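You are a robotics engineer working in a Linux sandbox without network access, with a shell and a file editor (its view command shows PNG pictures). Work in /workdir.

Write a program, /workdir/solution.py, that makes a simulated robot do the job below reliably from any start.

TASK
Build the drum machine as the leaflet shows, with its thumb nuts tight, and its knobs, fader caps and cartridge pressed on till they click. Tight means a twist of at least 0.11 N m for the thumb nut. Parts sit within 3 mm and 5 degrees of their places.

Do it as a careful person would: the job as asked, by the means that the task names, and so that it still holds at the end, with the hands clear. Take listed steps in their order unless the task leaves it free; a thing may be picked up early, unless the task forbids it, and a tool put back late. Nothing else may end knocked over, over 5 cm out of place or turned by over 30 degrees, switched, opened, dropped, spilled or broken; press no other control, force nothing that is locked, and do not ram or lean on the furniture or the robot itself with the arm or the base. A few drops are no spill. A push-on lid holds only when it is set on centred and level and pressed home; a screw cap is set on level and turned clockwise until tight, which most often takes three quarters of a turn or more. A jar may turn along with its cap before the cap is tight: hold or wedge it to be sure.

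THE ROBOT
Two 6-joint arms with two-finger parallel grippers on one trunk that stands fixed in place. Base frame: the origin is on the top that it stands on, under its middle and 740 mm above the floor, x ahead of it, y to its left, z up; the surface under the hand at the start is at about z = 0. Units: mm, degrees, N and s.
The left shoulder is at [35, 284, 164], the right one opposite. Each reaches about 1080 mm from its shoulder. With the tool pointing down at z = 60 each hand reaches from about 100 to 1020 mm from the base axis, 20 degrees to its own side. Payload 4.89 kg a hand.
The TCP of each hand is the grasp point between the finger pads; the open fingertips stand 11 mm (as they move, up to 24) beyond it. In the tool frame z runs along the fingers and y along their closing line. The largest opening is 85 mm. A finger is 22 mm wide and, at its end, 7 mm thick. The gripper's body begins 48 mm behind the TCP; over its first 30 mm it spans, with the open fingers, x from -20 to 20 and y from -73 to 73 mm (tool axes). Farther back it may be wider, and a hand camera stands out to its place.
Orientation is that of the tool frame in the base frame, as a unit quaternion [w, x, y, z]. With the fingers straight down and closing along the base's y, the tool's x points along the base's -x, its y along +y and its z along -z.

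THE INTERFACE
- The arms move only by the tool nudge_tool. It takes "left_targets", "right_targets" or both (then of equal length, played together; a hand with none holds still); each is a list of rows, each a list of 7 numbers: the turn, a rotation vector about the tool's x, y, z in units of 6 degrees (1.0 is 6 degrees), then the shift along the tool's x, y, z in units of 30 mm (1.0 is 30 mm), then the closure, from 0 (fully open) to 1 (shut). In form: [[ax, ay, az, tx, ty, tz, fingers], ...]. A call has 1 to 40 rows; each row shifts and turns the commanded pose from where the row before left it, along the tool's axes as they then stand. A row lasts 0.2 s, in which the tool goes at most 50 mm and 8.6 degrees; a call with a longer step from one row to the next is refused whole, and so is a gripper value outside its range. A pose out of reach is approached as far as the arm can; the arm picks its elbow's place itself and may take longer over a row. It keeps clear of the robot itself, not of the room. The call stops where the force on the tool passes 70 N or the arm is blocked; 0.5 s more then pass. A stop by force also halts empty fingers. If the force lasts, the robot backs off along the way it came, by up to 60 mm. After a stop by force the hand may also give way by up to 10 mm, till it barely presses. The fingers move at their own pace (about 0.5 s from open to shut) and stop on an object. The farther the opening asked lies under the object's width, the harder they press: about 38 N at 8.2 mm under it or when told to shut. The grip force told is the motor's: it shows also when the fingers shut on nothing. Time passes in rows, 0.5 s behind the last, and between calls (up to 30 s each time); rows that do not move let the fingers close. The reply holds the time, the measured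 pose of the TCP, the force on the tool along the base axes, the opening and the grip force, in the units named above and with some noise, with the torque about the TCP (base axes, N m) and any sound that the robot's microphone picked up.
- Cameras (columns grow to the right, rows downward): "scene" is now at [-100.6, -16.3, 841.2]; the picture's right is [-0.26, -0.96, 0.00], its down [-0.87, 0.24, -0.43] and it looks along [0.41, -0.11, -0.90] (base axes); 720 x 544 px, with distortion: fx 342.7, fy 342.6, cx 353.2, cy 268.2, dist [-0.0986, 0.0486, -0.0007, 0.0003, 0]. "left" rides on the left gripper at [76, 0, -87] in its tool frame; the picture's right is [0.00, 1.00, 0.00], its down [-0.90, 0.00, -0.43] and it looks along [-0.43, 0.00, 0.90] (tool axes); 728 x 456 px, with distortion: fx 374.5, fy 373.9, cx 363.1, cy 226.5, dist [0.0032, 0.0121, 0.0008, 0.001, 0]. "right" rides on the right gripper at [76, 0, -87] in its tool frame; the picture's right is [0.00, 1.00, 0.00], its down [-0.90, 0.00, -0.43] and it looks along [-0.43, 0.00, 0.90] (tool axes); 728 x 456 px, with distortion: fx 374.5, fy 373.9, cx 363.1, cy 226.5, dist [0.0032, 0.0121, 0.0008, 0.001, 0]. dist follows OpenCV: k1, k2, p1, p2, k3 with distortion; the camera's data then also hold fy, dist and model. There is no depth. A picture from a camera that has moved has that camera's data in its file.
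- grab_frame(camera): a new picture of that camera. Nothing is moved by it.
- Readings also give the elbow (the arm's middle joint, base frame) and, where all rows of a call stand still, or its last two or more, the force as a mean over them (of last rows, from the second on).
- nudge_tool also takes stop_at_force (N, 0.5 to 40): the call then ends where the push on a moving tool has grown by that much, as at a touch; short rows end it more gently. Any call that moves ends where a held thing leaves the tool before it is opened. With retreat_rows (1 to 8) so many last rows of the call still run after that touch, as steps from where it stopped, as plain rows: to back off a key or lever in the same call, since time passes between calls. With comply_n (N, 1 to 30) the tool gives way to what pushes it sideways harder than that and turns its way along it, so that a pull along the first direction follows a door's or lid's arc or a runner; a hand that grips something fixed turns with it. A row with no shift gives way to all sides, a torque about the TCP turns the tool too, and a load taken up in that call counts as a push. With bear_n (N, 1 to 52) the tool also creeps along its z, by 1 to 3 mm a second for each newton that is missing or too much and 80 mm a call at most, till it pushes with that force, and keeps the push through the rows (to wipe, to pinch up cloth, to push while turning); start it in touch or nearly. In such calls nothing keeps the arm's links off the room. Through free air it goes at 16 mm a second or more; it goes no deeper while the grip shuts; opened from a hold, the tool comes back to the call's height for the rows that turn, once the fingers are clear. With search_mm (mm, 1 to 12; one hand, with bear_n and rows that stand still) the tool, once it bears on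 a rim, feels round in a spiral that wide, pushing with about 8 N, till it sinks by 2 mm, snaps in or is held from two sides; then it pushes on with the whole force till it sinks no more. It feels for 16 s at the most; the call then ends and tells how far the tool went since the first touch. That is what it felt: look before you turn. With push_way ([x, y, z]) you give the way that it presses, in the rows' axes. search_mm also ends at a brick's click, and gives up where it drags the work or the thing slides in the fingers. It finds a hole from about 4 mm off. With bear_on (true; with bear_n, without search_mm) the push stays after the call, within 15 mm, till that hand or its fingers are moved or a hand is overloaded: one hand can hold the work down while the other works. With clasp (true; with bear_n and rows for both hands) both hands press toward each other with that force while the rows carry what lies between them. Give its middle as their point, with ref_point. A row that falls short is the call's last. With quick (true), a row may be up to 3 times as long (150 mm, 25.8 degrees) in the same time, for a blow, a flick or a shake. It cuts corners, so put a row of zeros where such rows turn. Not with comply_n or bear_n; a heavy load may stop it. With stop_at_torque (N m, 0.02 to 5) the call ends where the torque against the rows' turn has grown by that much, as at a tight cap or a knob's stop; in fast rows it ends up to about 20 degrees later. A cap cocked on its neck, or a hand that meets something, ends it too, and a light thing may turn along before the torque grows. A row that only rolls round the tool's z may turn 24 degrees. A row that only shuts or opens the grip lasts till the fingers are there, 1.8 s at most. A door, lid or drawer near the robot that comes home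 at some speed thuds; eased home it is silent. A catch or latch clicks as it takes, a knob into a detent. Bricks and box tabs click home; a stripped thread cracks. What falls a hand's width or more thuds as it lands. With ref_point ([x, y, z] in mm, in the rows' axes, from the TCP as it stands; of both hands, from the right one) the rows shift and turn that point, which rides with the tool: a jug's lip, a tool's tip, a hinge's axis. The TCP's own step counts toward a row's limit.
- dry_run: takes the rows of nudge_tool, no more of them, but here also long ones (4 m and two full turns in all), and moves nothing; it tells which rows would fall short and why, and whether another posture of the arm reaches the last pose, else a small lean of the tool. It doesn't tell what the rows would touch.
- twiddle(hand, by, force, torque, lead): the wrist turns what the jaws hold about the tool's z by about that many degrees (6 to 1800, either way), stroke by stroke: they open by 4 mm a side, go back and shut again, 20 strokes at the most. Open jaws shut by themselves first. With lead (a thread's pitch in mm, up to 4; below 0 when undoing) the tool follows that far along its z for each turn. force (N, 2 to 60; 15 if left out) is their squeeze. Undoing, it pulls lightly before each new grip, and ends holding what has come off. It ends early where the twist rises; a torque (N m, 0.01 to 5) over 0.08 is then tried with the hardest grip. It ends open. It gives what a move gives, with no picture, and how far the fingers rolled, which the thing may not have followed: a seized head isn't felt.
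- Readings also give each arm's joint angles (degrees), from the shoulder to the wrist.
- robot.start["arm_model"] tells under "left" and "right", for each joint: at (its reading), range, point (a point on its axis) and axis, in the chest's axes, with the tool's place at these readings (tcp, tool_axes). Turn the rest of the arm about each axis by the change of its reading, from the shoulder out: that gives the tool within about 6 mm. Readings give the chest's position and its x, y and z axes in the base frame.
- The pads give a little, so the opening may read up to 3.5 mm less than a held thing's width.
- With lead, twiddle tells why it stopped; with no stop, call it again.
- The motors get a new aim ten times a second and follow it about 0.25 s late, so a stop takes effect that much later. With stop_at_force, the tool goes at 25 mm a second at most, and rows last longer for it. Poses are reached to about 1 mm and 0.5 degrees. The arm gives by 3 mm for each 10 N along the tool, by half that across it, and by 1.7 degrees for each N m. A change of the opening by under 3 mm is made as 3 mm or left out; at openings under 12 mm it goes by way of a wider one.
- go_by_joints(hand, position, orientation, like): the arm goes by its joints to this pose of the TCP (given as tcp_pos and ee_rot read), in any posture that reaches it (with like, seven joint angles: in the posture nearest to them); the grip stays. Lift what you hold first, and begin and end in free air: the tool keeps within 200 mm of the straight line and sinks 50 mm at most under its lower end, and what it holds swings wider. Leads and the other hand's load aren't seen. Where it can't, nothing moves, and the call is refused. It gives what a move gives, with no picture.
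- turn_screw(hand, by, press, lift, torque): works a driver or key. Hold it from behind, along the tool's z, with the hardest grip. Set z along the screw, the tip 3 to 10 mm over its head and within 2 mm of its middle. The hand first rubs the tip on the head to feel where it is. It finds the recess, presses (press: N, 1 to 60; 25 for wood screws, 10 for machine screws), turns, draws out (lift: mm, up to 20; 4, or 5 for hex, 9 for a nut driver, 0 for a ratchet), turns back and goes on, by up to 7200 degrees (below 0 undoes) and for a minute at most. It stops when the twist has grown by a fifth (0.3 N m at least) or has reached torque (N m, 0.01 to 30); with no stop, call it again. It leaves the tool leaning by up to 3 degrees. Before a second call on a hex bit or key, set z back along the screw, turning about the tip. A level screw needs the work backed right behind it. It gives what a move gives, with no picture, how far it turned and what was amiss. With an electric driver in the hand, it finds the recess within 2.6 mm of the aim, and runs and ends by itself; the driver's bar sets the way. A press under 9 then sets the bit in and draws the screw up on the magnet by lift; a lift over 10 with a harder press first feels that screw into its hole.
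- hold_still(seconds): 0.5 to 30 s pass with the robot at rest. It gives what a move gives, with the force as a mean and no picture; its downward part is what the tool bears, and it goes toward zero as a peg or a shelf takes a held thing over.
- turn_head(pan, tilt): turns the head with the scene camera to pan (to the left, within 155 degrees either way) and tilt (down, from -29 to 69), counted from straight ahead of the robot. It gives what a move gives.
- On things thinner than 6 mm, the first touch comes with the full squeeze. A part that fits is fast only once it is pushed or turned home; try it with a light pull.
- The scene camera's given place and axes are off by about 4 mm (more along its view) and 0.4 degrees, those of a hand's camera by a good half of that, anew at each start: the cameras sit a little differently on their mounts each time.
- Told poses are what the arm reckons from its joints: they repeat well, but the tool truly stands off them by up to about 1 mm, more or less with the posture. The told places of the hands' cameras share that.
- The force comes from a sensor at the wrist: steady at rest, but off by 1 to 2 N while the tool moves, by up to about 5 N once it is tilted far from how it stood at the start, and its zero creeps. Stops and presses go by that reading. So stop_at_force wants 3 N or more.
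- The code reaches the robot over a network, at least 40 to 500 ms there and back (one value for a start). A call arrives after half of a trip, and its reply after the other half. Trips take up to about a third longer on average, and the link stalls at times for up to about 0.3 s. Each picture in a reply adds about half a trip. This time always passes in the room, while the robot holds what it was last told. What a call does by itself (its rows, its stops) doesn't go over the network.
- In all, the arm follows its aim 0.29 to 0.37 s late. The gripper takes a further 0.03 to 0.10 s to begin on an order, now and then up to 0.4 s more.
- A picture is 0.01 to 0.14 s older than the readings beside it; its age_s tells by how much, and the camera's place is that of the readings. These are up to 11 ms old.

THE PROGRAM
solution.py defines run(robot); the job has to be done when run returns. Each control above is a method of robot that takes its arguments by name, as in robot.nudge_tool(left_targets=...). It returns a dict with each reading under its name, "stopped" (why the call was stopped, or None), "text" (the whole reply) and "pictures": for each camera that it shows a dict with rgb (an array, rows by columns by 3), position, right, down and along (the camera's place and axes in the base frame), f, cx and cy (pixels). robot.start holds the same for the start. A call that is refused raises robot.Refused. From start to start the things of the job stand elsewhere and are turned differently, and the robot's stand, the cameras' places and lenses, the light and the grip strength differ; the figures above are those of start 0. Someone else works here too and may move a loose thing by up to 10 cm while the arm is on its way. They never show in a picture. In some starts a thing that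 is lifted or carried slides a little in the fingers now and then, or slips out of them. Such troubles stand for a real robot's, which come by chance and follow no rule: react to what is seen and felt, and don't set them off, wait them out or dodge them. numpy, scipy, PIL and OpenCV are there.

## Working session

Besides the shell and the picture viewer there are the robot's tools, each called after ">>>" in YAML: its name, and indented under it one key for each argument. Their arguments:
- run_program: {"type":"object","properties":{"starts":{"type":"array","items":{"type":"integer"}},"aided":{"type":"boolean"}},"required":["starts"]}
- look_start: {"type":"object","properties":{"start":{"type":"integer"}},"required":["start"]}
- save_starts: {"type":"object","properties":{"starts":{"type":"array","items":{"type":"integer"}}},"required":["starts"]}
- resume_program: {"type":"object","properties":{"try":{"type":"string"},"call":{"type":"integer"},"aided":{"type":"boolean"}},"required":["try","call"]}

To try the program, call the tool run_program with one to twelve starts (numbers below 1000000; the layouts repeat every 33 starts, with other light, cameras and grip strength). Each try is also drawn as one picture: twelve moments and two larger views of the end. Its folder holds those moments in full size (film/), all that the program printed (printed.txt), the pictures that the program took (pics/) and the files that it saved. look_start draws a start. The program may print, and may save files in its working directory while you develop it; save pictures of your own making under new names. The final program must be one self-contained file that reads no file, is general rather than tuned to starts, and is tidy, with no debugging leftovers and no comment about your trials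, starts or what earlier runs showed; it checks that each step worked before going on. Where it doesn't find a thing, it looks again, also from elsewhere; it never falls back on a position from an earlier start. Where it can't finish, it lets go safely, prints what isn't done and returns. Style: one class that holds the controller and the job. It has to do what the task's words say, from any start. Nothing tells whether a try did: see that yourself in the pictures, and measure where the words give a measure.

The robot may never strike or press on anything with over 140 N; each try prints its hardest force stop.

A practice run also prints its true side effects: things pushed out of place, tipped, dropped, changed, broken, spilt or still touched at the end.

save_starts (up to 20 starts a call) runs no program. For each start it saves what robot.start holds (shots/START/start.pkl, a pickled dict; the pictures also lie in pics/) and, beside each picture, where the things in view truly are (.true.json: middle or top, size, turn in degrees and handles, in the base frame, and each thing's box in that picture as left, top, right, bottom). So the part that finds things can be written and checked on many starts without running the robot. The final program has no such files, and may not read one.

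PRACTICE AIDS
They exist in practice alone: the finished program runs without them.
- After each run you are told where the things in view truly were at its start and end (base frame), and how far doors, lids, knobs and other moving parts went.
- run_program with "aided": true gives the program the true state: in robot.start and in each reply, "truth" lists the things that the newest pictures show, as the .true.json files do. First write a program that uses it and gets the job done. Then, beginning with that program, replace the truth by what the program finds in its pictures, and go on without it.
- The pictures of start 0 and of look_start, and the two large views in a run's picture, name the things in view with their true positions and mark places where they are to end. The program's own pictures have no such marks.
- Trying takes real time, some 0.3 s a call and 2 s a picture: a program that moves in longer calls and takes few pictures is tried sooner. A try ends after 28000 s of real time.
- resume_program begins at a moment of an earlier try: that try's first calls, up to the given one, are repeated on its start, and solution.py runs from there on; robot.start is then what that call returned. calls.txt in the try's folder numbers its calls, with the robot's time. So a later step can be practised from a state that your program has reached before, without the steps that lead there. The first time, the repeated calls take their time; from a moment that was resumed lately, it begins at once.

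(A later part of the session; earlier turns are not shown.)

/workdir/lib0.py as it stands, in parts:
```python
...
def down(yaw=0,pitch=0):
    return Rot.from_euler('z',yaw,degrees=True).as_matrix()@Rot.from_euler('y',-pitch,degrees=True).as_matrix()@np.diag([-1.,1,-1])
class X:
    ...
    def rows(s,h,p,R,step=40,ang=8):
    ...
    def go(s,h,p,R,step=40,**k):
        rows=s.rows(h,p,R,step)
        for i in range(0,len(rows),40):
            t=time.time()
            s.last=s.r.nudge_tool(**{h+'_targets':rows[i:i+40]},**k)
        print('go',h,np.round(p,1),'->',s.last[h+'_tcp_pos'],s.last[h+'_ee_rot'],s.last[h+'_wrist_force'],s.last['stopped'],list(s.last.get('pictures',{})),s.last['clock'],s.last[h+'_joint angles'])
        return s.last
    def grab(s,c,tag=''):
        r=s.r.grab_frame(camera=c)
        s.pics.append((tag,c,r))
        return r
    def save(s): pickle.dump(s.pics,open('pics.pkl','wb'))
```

View /workdir/view/a.png

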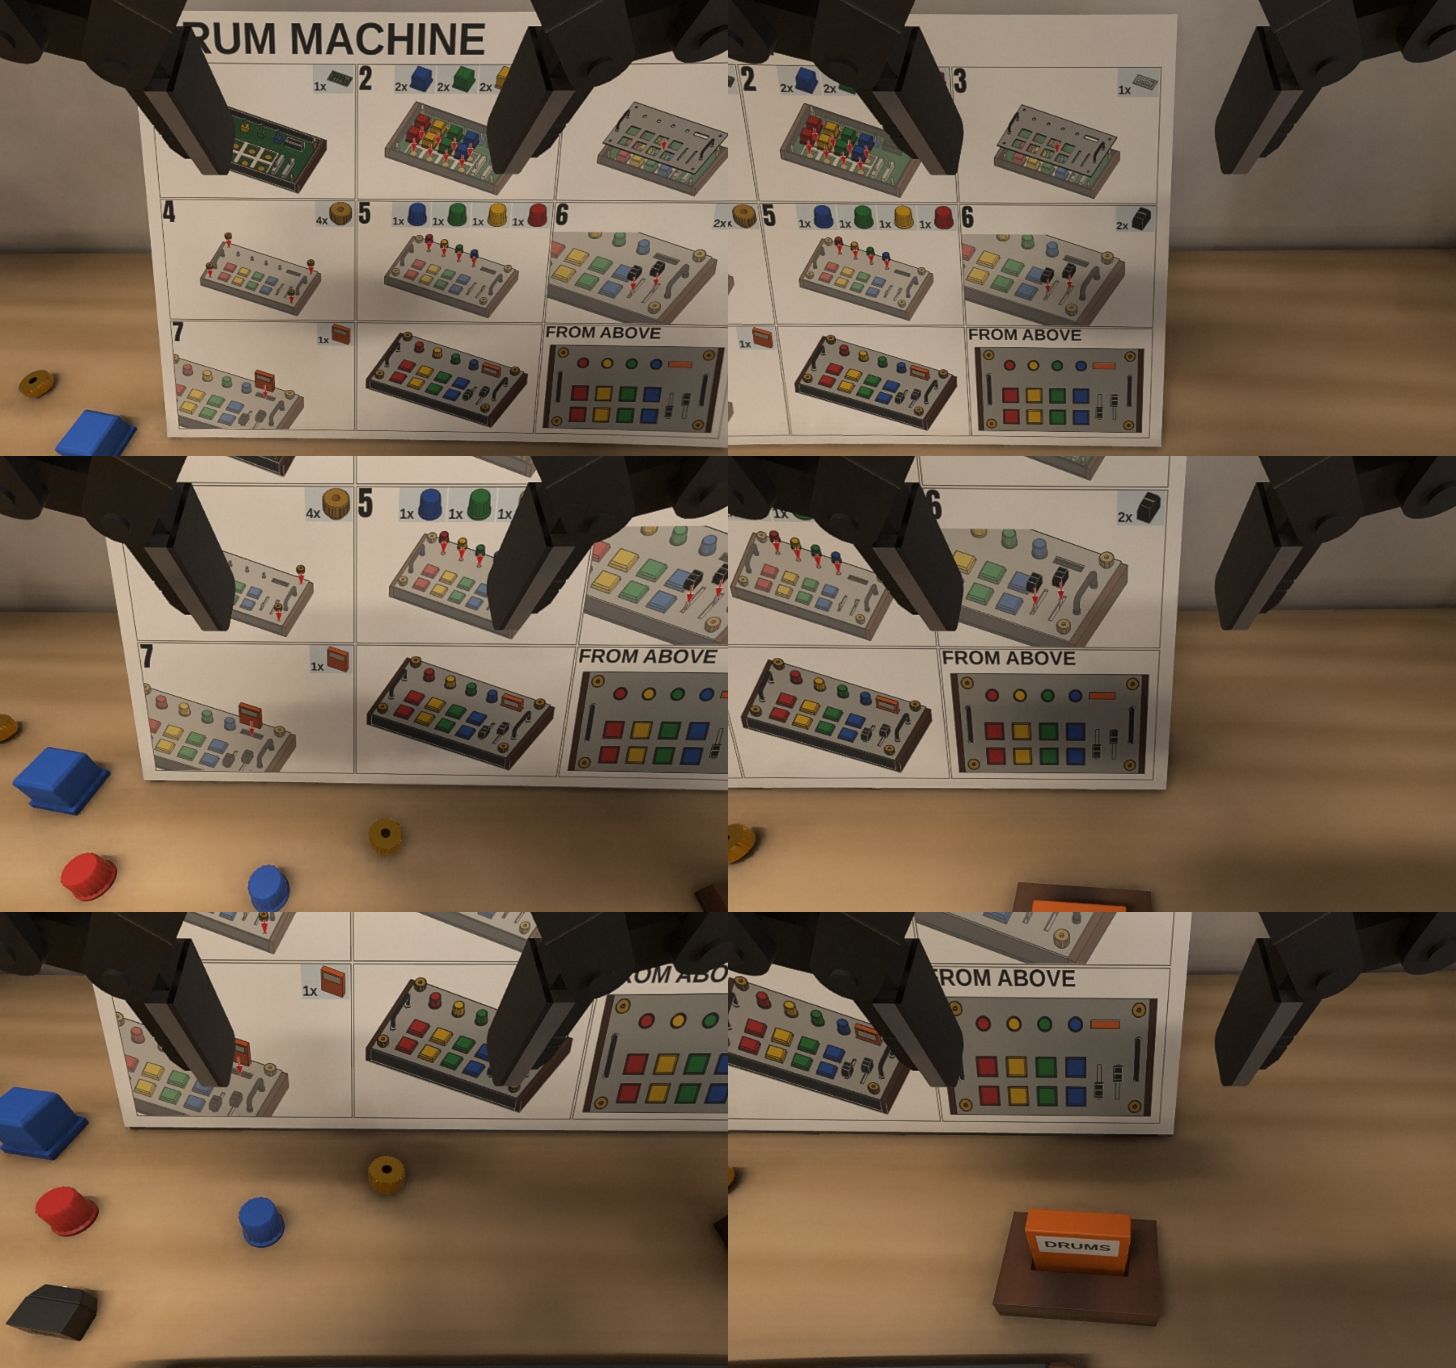

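View /workdir/view/b.png

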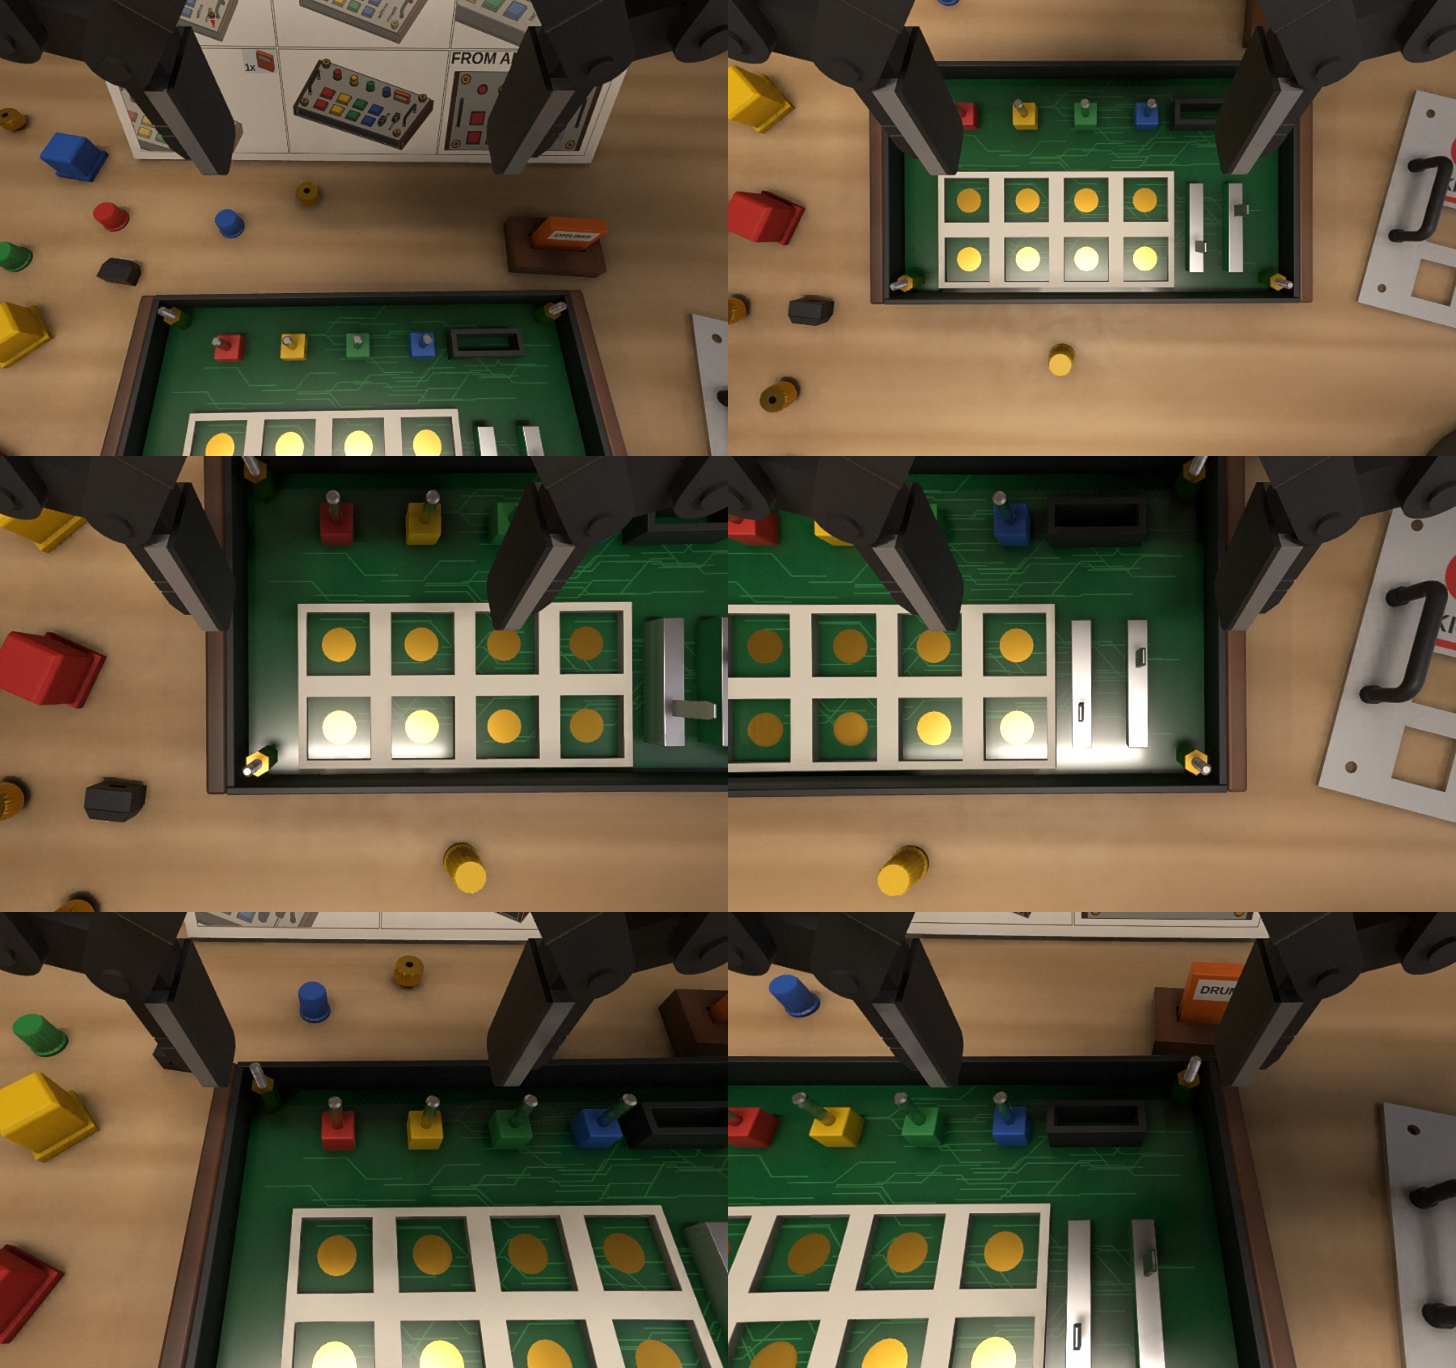

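View /workdir/view/c.png

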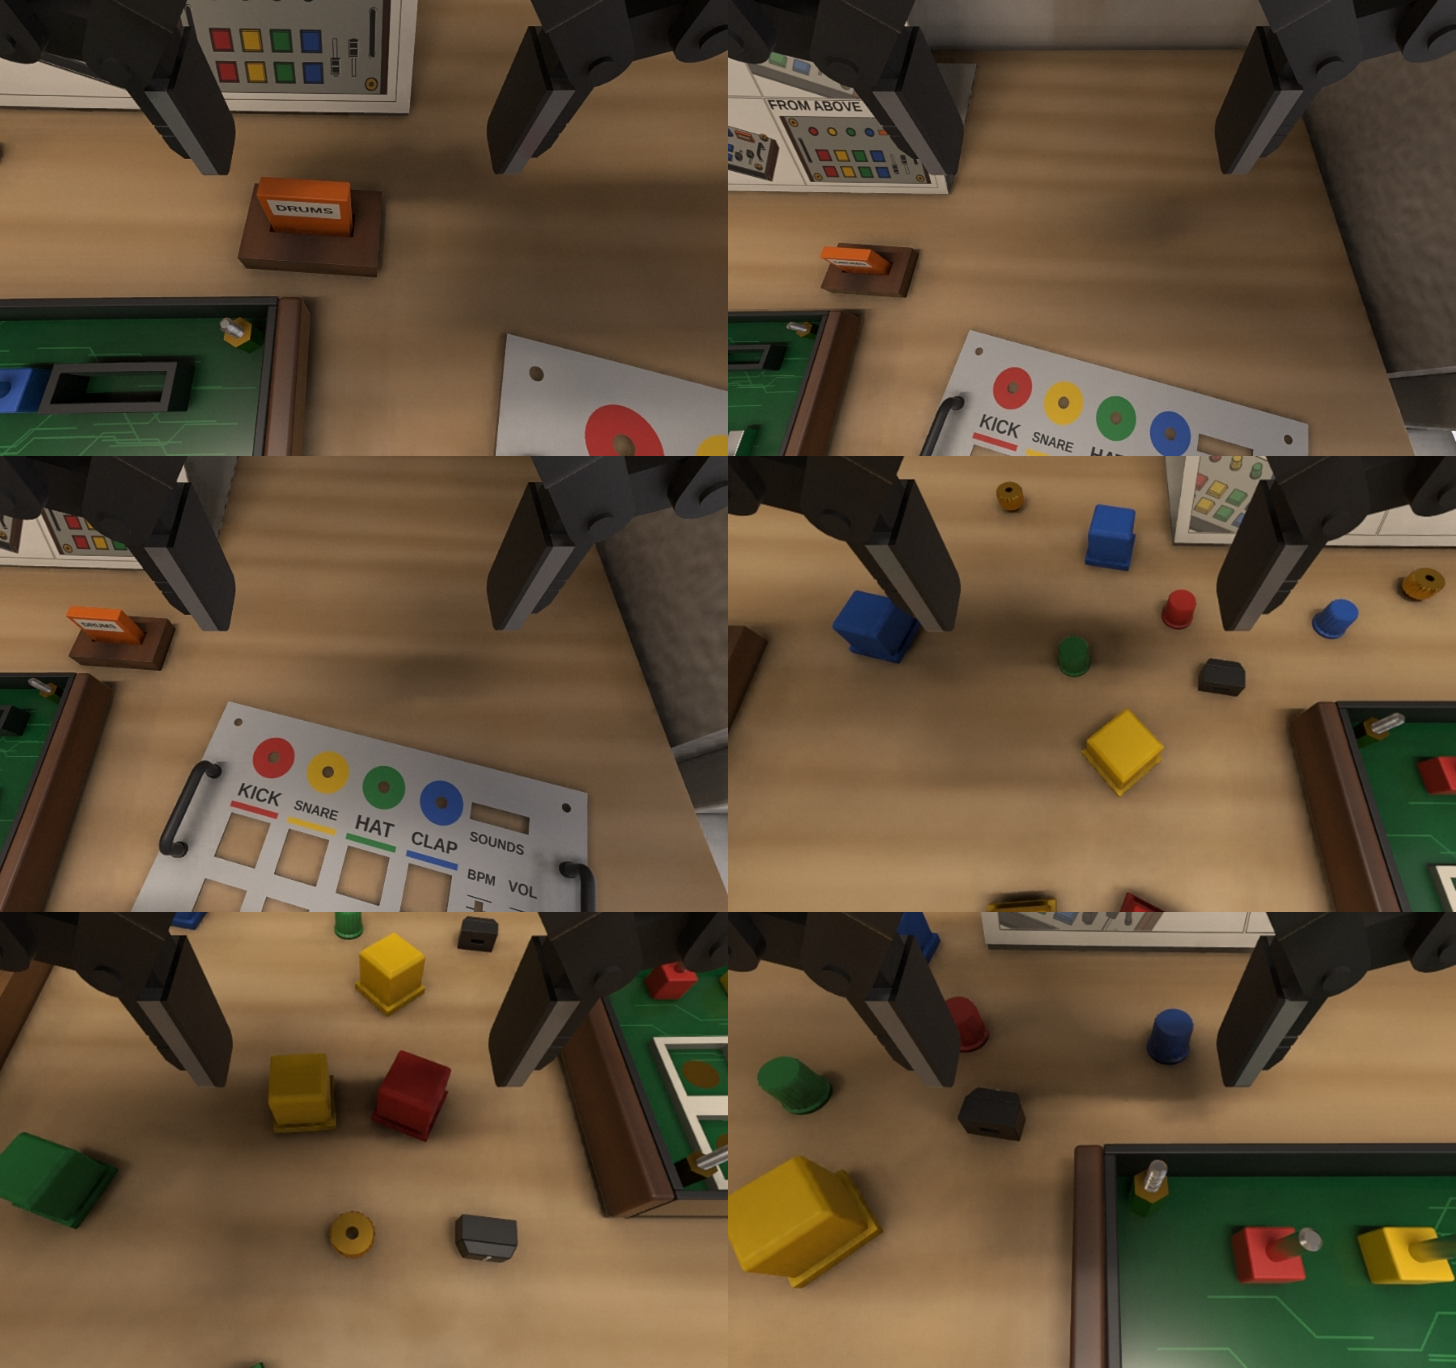

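```bash
cd /workdir
python3 -c "
import pickle,numpy as np,cv2
from PIL import Image
P=pickle.load(open('runs/004_start3/pics.pkl','rb'))
ims=[list(r['pictures'].values())[0]['rgb'][::-1,::-1] for t,c,r in P]
def crop(i,x,y,r=45,g=0.55):
    im=np.pad(ims[i],((r,r),(r,r),(0,0)))[y:y+2*r,x:x+2*r]
    im=(255*(im/255.)**g).astype(np.uint8)
    return cv2.resize(im,(300,300),interpolation=cv2.INTER_CUBIC)
L=[crop(22,263,202),crop(21,486,326),crop(21,478,25),crop(20,494,221),crop(7,52,400),crop(13,115,345),crop(6,411,51,30,1),crop(9,380,165,45,1),crop(6,320,130,50,1),crop(15,353,255),crop(16,348,425),crop(16,420,350)]
Image.fromarray(np.vstack([np.hstack(L[i:i+4]) for i in range(0,12,4)])).save('view/a.png')
"
```

```text
(no output)
```

View /workdir/view/a.png

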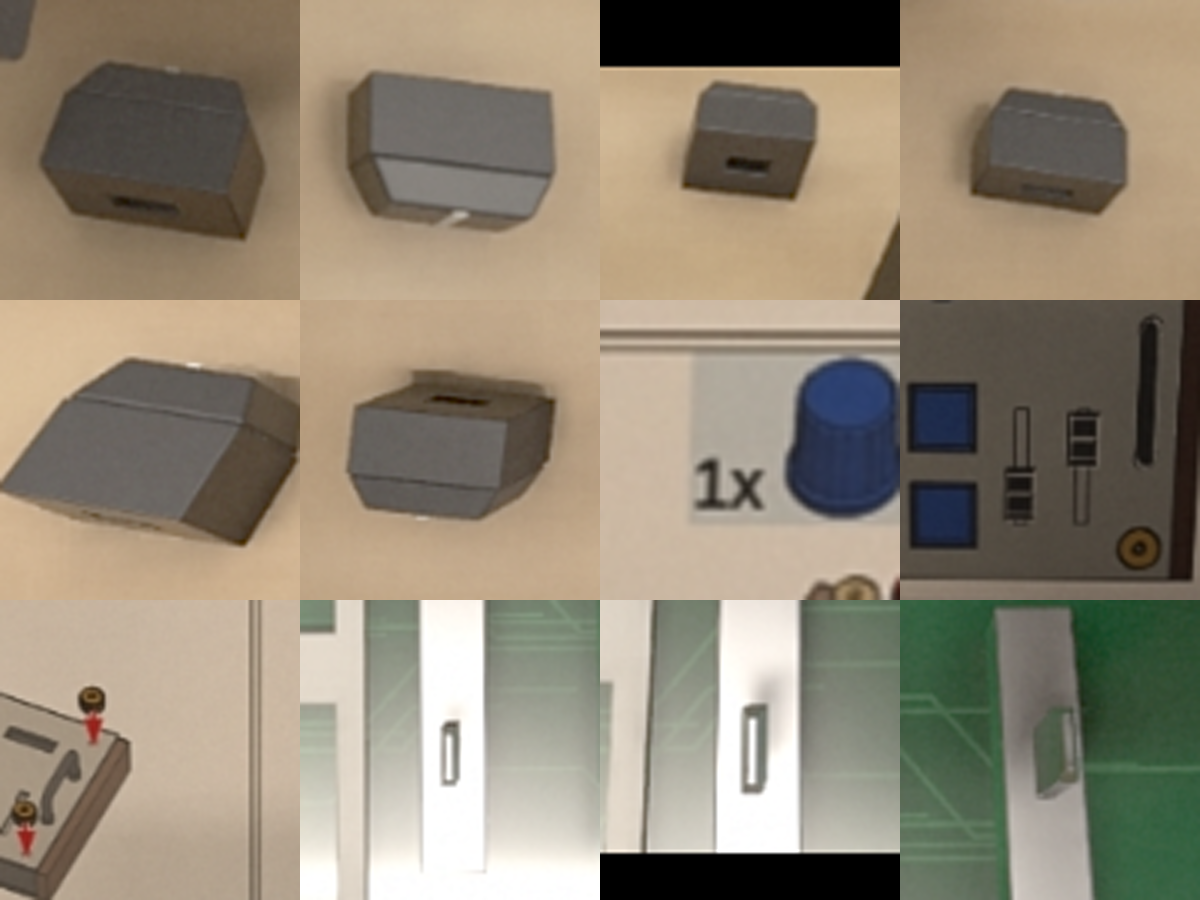

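```bash
cd /workdir
cat > geo.py <<'EOF'
import numpy as np, cv2, pickle
from scipy.spatial.transform import Rotation as Rot
from PIL import Image
def Rz(a): return Rot.from_euler('z',a,degrees=True).as_matrix()
def R_of(q): return Rot.from_quat([q[1],q[2],q[3],q[0]]).as_matrix()
class Cam:
    def __init__(s,p,fix=None):
        s.rgb=p['rgb']; s.p=np.array(p['position'],float)
        R=np.array([p['right'],p['down'],p['along']],float).T
        u,_,v=np.linalg.svd(R); s.R=u@v
        if fix is not None:
            s.p=s.p+s.R@fix[:3]; s.R=s.R@Rot.from_rotvec(fix[3:6],degrees=True).as_matrix()
        s.K=np.array([[p['f'],0,p['cx']],[0,p['fy'],p['cy']],[0,0,1]]); s.d=np.array(p['dist'],float)
    def proj(s,P):
        P=np.asarray(P,float); c=(P-s.p)@s.R
        x=c[...,0]/c[...,2]; y=c[...,1]/c[...,2]; r2=x*x+y*y; k1,k2,p1,p2,k3=s.d
        g=1+r2*(k1+r2*(k2+r2*k3))
        return np.stack([s.K[0,0]*(x*g+2*p1*x*y+p2*(r2+2*x*x))+s.K[0,2],s.K[1,1]*(y*g+p1*(r2+2*y*y)+2*p2*x*y)+s.K[1,2]],-1)
    def ray(s,uv):
        n=cv2.undistortPoints(np.asarray(uv,float).reshape(-1,1,2),s.K,s.d).reshape(-1,2)
        return np.c_[n,np.ones(len(n))]@s.R.T
    def back(s,uv,z):
        d=s.ray(uv); return s.p+d*((z-s.p[2])/d[:,2])[:,None]
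    def ortho(s,o,yaw,xr,yr,z,res):
        X,Y=np.meshgrid(np.arange(xr[0],xr[1],res),np.arange(yr[1],yr[0],-res))
        P=np.stack([X,Y,np.full_like(X,z)],-1)@Rz(yaw).T+[o[0],o[1],0]
        uv=s.proj(P).astype(np.float32)
        return cv2.remap(s.rgb,uv[...,0],uv[...,1],cv2.INTER_CUBIC)
def grid(im,xr,yr,res,step=10):
    im=im.copy()
    for x in np.arange(np.ceil(xr[0]/step)*step,xr[1],step):
        u=int(round((x-xr[0])/res)); im[:8,u:u+1]=255; im[::6,u:u+1]=(255,0,255); cv2.putText(im,'%d'%x,(u-8,20),0,.33,(255,255,255),1)
    for y in np.arange(np.ceil(yr[0]/step)*step,yr[1],step):
        v=int(round((yr[1]-y)/res)); im[v:v+1,:8]=255; im[v:v+1,::6]=(255,0,255); cv2.putText(im,'%d'%y,(10,v+4),0,.33,(255,255,255),1)
    return im
def tile(L,n,name):
    L=list(L)
    while len(L)%n: L.append(np.zeros_like(L[0]))
    Image.fromarray(np.vstack([np.hstack(L[i:i+n]) for i in range(0,len(L),n)])).save(name)
EOF
python3 -c "
import json,pickle,numpy as np
import matplotlib
" 2>&1 | tail -1; python3 -c "
import json,pickle,numpy as np
P=[]
for s in range(33):
    t=json.load(open(f'shots/{s}/pics/000_scene.true.json'))['things']
    st=pickle.load(open(f'shots/{s}/start.pkl','rb'))
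    p=np.array([x['centre'] for x in t if x['size'][0]<50]); c=t[0]['centre']
    print(s,p[:,:2].min(0),p[:,:2].max(0),'minr',np.hypot(*p[:,:2].T).min().round(),'dR',np.hypot(*(p[:,:2]-[60,-420]).T).min().round(),np.hypot(*(p[:,:2]-[60,-420]).T).max().round(),'dL',np.hypot(*(p[:,:2]-[60,420]).T).min().round(),set(x['tilt'] for x in t),st['pictures']['left']['cx'],st['pictures']['right']['dist'][:2],st['pictures']['scene']['f'], 'gap',min(np.linalg.norm(a[:2]-b[:2]) for i,a in enumerate(p) for b in p[:i]).round())
"
cat lib0.py > solution.py; cat >> solution.py <<'EOF'
def run(robot):
    x=X(robot)
    x.go('right',[400,-100,200],down())
    def n(rows,**k):
        r=x.last=robot.nudge_tool(right_targets=rows,**k)
        print(rows[0],len(rows),r['right_tcp_pos'],np.round(Rot.from_matrix(R_of(r['right_ee_rot'])@down().T).as_rotvec(degrees=True),2),r['right_wrist_force'],r['right_width'],r['clock'])
    for i in range(3): n([[0]*7])
    for d in (.3,.3,.3,-.3,-.3,-.3,1,1,-1,-1,10,-10,10,-10): n([[0,0,0,0,d/30,0,0]])
    for d in (.3,.3,-.3,-.3,10,-10): n([[0,0,0,0,0,d/30,0]])
    for d in (40,-40,40,-40): n([[0,0,0,d/30,0,0,0]]*2)
    for d in (40,-40,40,-40): n([[0,0,0,d/30,0,0,0]]*2+[[0]*7]*2)
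    for d in (1,-1,1,-1): n([[0,0,d*4,0,0,0,0]]*3)
    r=robot.hold_still(seconds=2); print(r['right_tcp_pos'],r['right_ee_rot'])
    for g in (.2,.4,.6,.7,.8,.9,1,0):
        n([[0,0,0,0,0,0,g]]); x.grab('right',('grip',x.last))
    print(robot.dry_run(right_targets=[[0,0,0,10,-10,0,0]]))
    # calibration views
    for yaw in (0,90,170,-90):
        for p in ([313,-100,150],):
            x.go('right',p,down(yaw)); x.grab('right',('cal',x.last))
    for p,yaw,pt in (([360,-20,75],0,0),([360,-180,75],0,0),([290,-180,75],0,0),([290,-20,75],0,0),([290,-230,75],-90,0),([290,-170,75],90,0),([370,-200,75],90,0),([370,20,75],90,0),([260,20,75],90,0),([290,-190,70],0,30),([375,-20,70],0,30),([375,-190,70],0,30)):
        x.go('right',p,down(yaw,pt)); x.grab('right',('case',x.last))
    x.go('right',[440,-250,120],down())
    for p,yaw,pt in (([455,-260,60],0,0),([455,-260,60],90,0),([455,-260,50],0,35)):
        x.go('right',p,down(yaw,pt)); x.grab('right',('cart',x.last))
    for p,yaw,pt in (([400,-400,200],0,0),([270,-470,230],180-10,0),([290,-470,230],-90,0),([320,-420,200],90,0),([330,-340,70],-105,20),([330,-340,70],-15,0),([330,-340,70],75,20),([330,-340,90],165,0)):
        x.go('right',p,down(yaw,pt)); x.grab('right',('panel',x.last))
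    x.go('left',[450,200,263],down())
    for o in ([377,152],[219,174],[438,180],[420,95]):
        for yaw,pt in ((0,0),(-90,0),(-45,40)):
            x.go('left',[o[0],o[1],55],down(yaw,pt)); x.grab('left',('part',x.last))
    x.save()
EOF
```

```text
ModuleNotFoundError: No module named 'matplotlib'
0 [120. -76.] [603. 342.] minr 189.0 dR 470.0 804.0 dL 219.0 {0} 363.1 [0.0032 0.0121] 342.7 gap 75.0
1 [ 111. -189.] [613. 207.] minr 147.0 dR 257.0 752.0 dL 284.0 {0} 363.1 [0.0032 0.0121] 372.6 gap 68.0
2 [  75. -186.] [511. 213.] minr 95.0 dR 248.0 762.0 dL 290.0 {0} 363.1 [0.0032 0.0121] 379.1 gap 54.0
3 [ 83. -76.] [577. 312.] minr 162.0 dR 364.0 831.0 dL 213.0 {0} 363.1 [0.0032 0.0121] 375.8 gap 57.0
4 [  61. -262.] [560. 154.] minr 101.0 dR 213.0 709.0 dL 313.0 {0} 363.1 [0.0032 0.0121] 343.2 gap 59.0
5 [  99. -257.] [575. 141.] minr 103.0 dR 207.0 714.0 dL 372.0 {0} 363.1 [0.0032 0.0121] 371.0 gap 70.0
6 [  32. -106.] [525. 336.] minr 111.0 dR 333.0 875.0 dL 117.0 {0} 363.1 [0.0032 0.0121] 392.0 gap 62.0
7 [  51. -219.] [557. 259.] minr 142.0 dR 215.0 713.0 dL 199.0 {0} 363.1 [0.0032 0.0121] 349.1 gap 65.0
8 [ 133. -204.] [534. 230.] minr 163.0 dR 272.0 702.0 dL 277.0 {0} 363.1 [0.0032 0.0121] 348.3 gap 49.0
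9 [  73. -101.] [568. 219.] minr 111.0 dR 319.0 794.0 dL 261.0 {0} 363.1 [0.0032 0.0121] 305.5 gap 42.0
10 [  70. -203.] [537. 301.] minr 103.0 dR 217.0 740.0 dL 141.0 {0} 363.1 [0.0032 0.0121] 366.8 gap 53.0
11 [  82. -297.] [568. 133.] minr 109.0 dR 184.0 680.0 dL 297.0 {0} 363.1 [0.0032 0.0121] 381.2 gap 57.0
12 [  23. -273.] [579.   6.] minr 101.0 dR 214.0 604.0 dL 478.0 {0} 363.1 [0.0032 0.0121] 340.7 gap 53.0
13 [ 107. -258.] [603. 164.] minr 112.0 dR 254.0 671.0 dL 280.0 {0} 363.1 [0.0032 0.0121] 291.6 gap 55.0
14 [  53. -140.] [562. 203.] minr 150.0 dR 280.0 740.0 dL 234.0 {0} 363.1 [0.0032 0.0121] 399.2 gap 63.0
15 [  89. -207.] [502. 180.] minr 133.0 dR 245.0 661.0 dL 264.0 {0} 363.1 [0.0032 0.0121] 303.0 gap 48.0
16 [  -1. -248.] [546. 260.] minr 110.0 dR 181.0 772.0 dL 201.0 {0} 363.1 [0.0032 0.0121] 383.4 gap 66.0
17 [ 80. -32.] [501. 334.] minr 87.0 dR 395.0 803.0 dL 173.0 {0} 363.1 [0.0032 0.0121] 369.2 gap 56.0
18 [ 117. -235.] [472. 141.] minr 147.0 dR 249.0 648.0 dL 360.0 {0} 363.1 [0.0032 0.0121] 297.7 gap 57.0
19 [ 164. -132.] [571. 306.] minr 243.0 dR 459.0 808.0 dL 163.0 {0} 363.1 [0.0032 0.0121] 346.4 gap 54.0
20 [  45. -219.] [605. 204.] minr 138.0 dR 218.0 758.0 dL 217.0 {0} 363.1 [0.0032 0.0121] 311.6 gap 47.0
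21 [  50. -165.] [502. 282.] minr 113.0 dR 259.0 785.0 dL 252.0 {0} 363.1 [0.0032 0.0121] 314.9 gap 61.0
22 [  86. -187.] [575. 234.] minr 124.0 dR 332.0 794.0 dL 190.0 {0} 363.1 [0.0032 0.0121] 304.2 gap 53.0
23 [ 125. -249.] [545. 129.] minr 202.0 dR 183.0 722.0 dL 332.0 {0} 363.1 [0.0032 0.0121] 354.8 gap 50.0
24 [ 108. -158.] [576. 299.] minr 120.0 dR 373.0 820.0 dL 213.0 {0} 363.1 [0.0032 0.0121] 369.5 gap 58.0
25 [  59. -252.] [498. 203.] minr 86.0 dR 176.0 709.0 dL 315.0 {0} 363.1 [0.0032 0.0121] 355.9 gap 70.0
26 [ 121. -208.] [570. 211.] minr 136.0 dR 222.0 734.0 dL 336.0 {0} 363.1 [0.0032 0.0121] 353.1 gap 59.0
27 [  57. -187.] [557. 326.] minr 118.0 dR 266.0 846.0 dL 266.0 {0} 363.1 [0.0032 0.0121] 300.7 gap 59.0
28 [  65. -139.] [599. 258.] minr 108.0 dR 307.0 829.0 dL 212.0 {0} 363.1 [0.0032 0.0121] 358.7 gap 57.0
29 [  97. -185.] [540. 187.] minr 152.0 dR 252.0 773.0 dL 305.0 {0} 363.1 [0.0032 0.0121] 313.5 gap 67.0
30 [  27. -203.] [576. 138.] minr 126.0 dR 235.0 720.0 dL 300.0 {0} 363.1 [0.0032 0.0121] 299.5 gap 57.0
31 [  24. -135.] [523. 232.] minr 75.0 dR 310.0 748.0 dL 294.0 {0} 363.1 [0.0032 0.0121] 323.8 gap 52.0
32 [  61. -246.] [562. 166.] minr 99.0 dR 177.0 722.0 dL 318.0 {0} 363.1 [0.0032 0.0121] 356.4 gap 50.0
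```

>>> run_program:
  starts: [3]

```text
start 3: the program ran to its end; ended at 154 s after 134 calls; force stops 0; side effects: none; picture: runs/005_start3/film.png
truly, at the start (base frame, mm): drum machine case middle [313.0, -100.0, 25.0], turned -90.0 degrees; red pad middle [83.0, 139.0, 15.0], turned -63.0 degrees; red pad middle [290.0, 144.0, 15.0], turned -115.0 degrees; yellow pad middle [291.0, 201.0, 15.0], turned -86.0 degrees; yellow pad middle [377.0, 152.0, 15.0], turned -50.0 degrees; green pad middle [148.0, 217.0, 15.0], turned 28.0 degrees; green pad middle [244.0, 312.0, 15.0], turned 70.0 degrees; blue pad middle [456.0, 300.0, 15.0], turned -104.0 degrees; blue pad middle [531.0, 155.0, 15.0], turned 169.0 degrees; top panel middle [267.0, -469.0, 18.0], turned -105.0 degrees; thumb nut middle [493.0, -53.0, 8.0], turned 119.0 degrees; thumb nut middle [577.0, 231.0, 8.0], turned 163.0 degrees; thumb nut middle [219.0, 174.0, 8.0], turned -37.0 degrees; thumb nut middle [154.0, 136.0, 8.0], turned 99.0 degrees; red knob middle [474.0, 111.0, 9.0], turned 49.0 degrees; yellow knob middle [180.0, -76.0, 9.0], turned 121.0 degrees
truly, at the end (base frame, mm): drum machine case middle [313.0, -100.0, 25.0], turned -90.0 degrees; red pad middle [83.0, 139.0, 15.0], turned -63.0 degrees; red pad middle [290.0, 144.0, 15.0], turned -115.0 degrees; yellow pad middle [291.0, 201.0, 15.0], turned -86.0 degrees; yellow pad middle [377.0, 152.0, 15.0], turned -50.0 degrees; green pad middle [148.0, 217.0, 15.0], turned 28.0 degrees; green pad middle [244.0, 312.0, 15.0], turned 70.0 degrees; blue pad middle [531.0, 155.0, 15.0], turned 169.0 degrees; top panel middle [267.0, -469.0, 18.0], turned -105.0 degrees; thumb nut middle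 [493.0, -53.0, 8.0], turned 119.0 degrees; thumb nut middle [577.0, 231.0, 8.0], turned 163.0 degrees; thumb nut middle [219.0, 174.0, 8.0], turned -37.0 degrees; thumb nut middle [154.0, 136.0, 8.0], turned 99.0 degrees; red knob middle [474.0, 111.0, 9.0], turned 49.0 degrees; yellow knob middle [180.0, -76.0, 9.0], turned 121.0 degrees; green knob middle [438.0, 180.0, 9.0], turned -167.0 degrees
0.3] None [] 109.0 [-13.8, -23.8, 0.0, 137.7, 105.1, 98.5, -175.3]
go right [ 330 -340   70] -> [330.1, -340.4, 70.3] [0.002, 0.131, 0.991, -0.001] [0.2, 0.2, 0.5] None [] 114.5 [-11.9, -21.8, 0.0, 150.8, 129.3, 90.1, 3.2]
go right [ 330 -340   70] -> [330.4, -339.9, 70.6] [0.138, -0.601, 0.78, 0.108] [-0.4, 0.2, 1.0] None [] 117.8 [-32.6, -29.6, 0.0, 154.5, 118.3, 70.9, -109.0]
go right [ 330 -340   90] -> [330.2, -338.9, 89.4] [0.002, 0.99, -0.14, -0.001] [-0.6, 0.3, 0.2] None [] 121.1 [-11.5, -24.4, 0.0, 148.5, 123.9, 90.2, -175.4]
go left [450 200 263] -> [449.4, 200.1, 263.0] [0.003, 0.0, 1.0, 0.001] [0.0, -1.0, -0.5] None [] 123.3 [12.1, -7.8, 0.0, 109.6, 102.1, 90.2, 12.1]
go left [377 152  55] -> [375.6, 151.3, 55.7] [-0.004, 0.0, 1.0, -0.001] [0.6, -1.2, 0.3] None [] 125.3 [21.4, 3.9, 0.0, 133.7, 137.2, 89.8, 21.4]
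go left [377 152  55] -> [377.1, 152.0, 54.2] [-0.002, 0.709, 0.705, 0.001] [0.4, -0.8, 0.4] None [] 128.6 [21.4, 4.2, 0.0, 133.7, 137.8, 90.1, -68.8]
go left [377 152  55] -> [377.0, 152.5, 56.2] [0.293, 0.393, 0.863, -0.122] [-1.3, -1.3, 0.1] None [] 131.1 [6.7, 9.4, 0.0, 159.0, 198.2, 67.0, -36.0]
go left [219 174  55] -> [374.8, 153.0, 55.9] [0.29, 0.386, 0.868, -0.12] [-1.8, -1.4, -0.7] None [] 132.2 [7.2, 9.0, 0.0, 159.1, 198.0, 67.8, -34.7]
go left [219 174  55] -> [219.0, 175.3, 55.1] [-0.001, 0.71, 0.705, 0.002] [0.9, -1.3, 0.0] None [] 134.6 [29.9, -16.4, 0.0, 150.9, 134.5, 90.2, -60.5]
go left [219 174  55] -> [219.2, 173.8, 54.8] [0.093, 0.622, 0.777, -0.038] [0.3, -1.0, 0.3] None [] 136.1 [23.3, -23.7, 0.0, 158.7, 144.2, 83.1, -53.5]
go left [438 180  55] -> [437.3, 179.7, 54.5] [0.0, 0.001, 1.0, -0.003] [-0.3, -1.1, -0.5] None [] 139.1 [14.9, 8.1, 0.0, 129.2, 137.4, 89.7, 14.8]
go left [438 180  55] -> [438.8, 179.7, 54.4] [-0.001, 0.707, 0.707, -0.001] [0.1, -1.0, -0.5] None [] 142.4 [15.0, 8.4, 0.0, 128.7, 137.0, 90.0, -75.0]
go left [438 180  55] -> [437.7, 180.1, 55.8] [0.317, 0.36, 0.868, -0.129] [-1.2, -2.1, -0.3] None [] 144.9 [-0.7, 14.4, 0.0, 154.8, 199.7, 62.8, -38.1]
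go left [420  95  55] -> [419.8, 94.5, 55.2] [0.002, -0.002, 1.0, -0.001] [0.5, -0.9, 0.4] None [] 147.5 [26.1, 12.6, 0.0, 123.3, 136.1, 90.0, 26.3]
go left [420  95  55] -> [420.0, 94.7, 54.8] [-0.001, 0.709, 0.705, -0.003] [0.1, -1.1, -0.5] None [] 150.8 [26.0, 12.8, 0.0, 123.1, 135.6, 89.8, -64.4]
go left [420  95  55] -> [419.8, 95.0, 55.2] [0.317, 0.36, 0.868, -0.129] [-2.0, -1.7, 0.3] None [] 153.5 [16.8, 19.4, 0.0, 148.9, 204.9, 72.5, -22.4]
```

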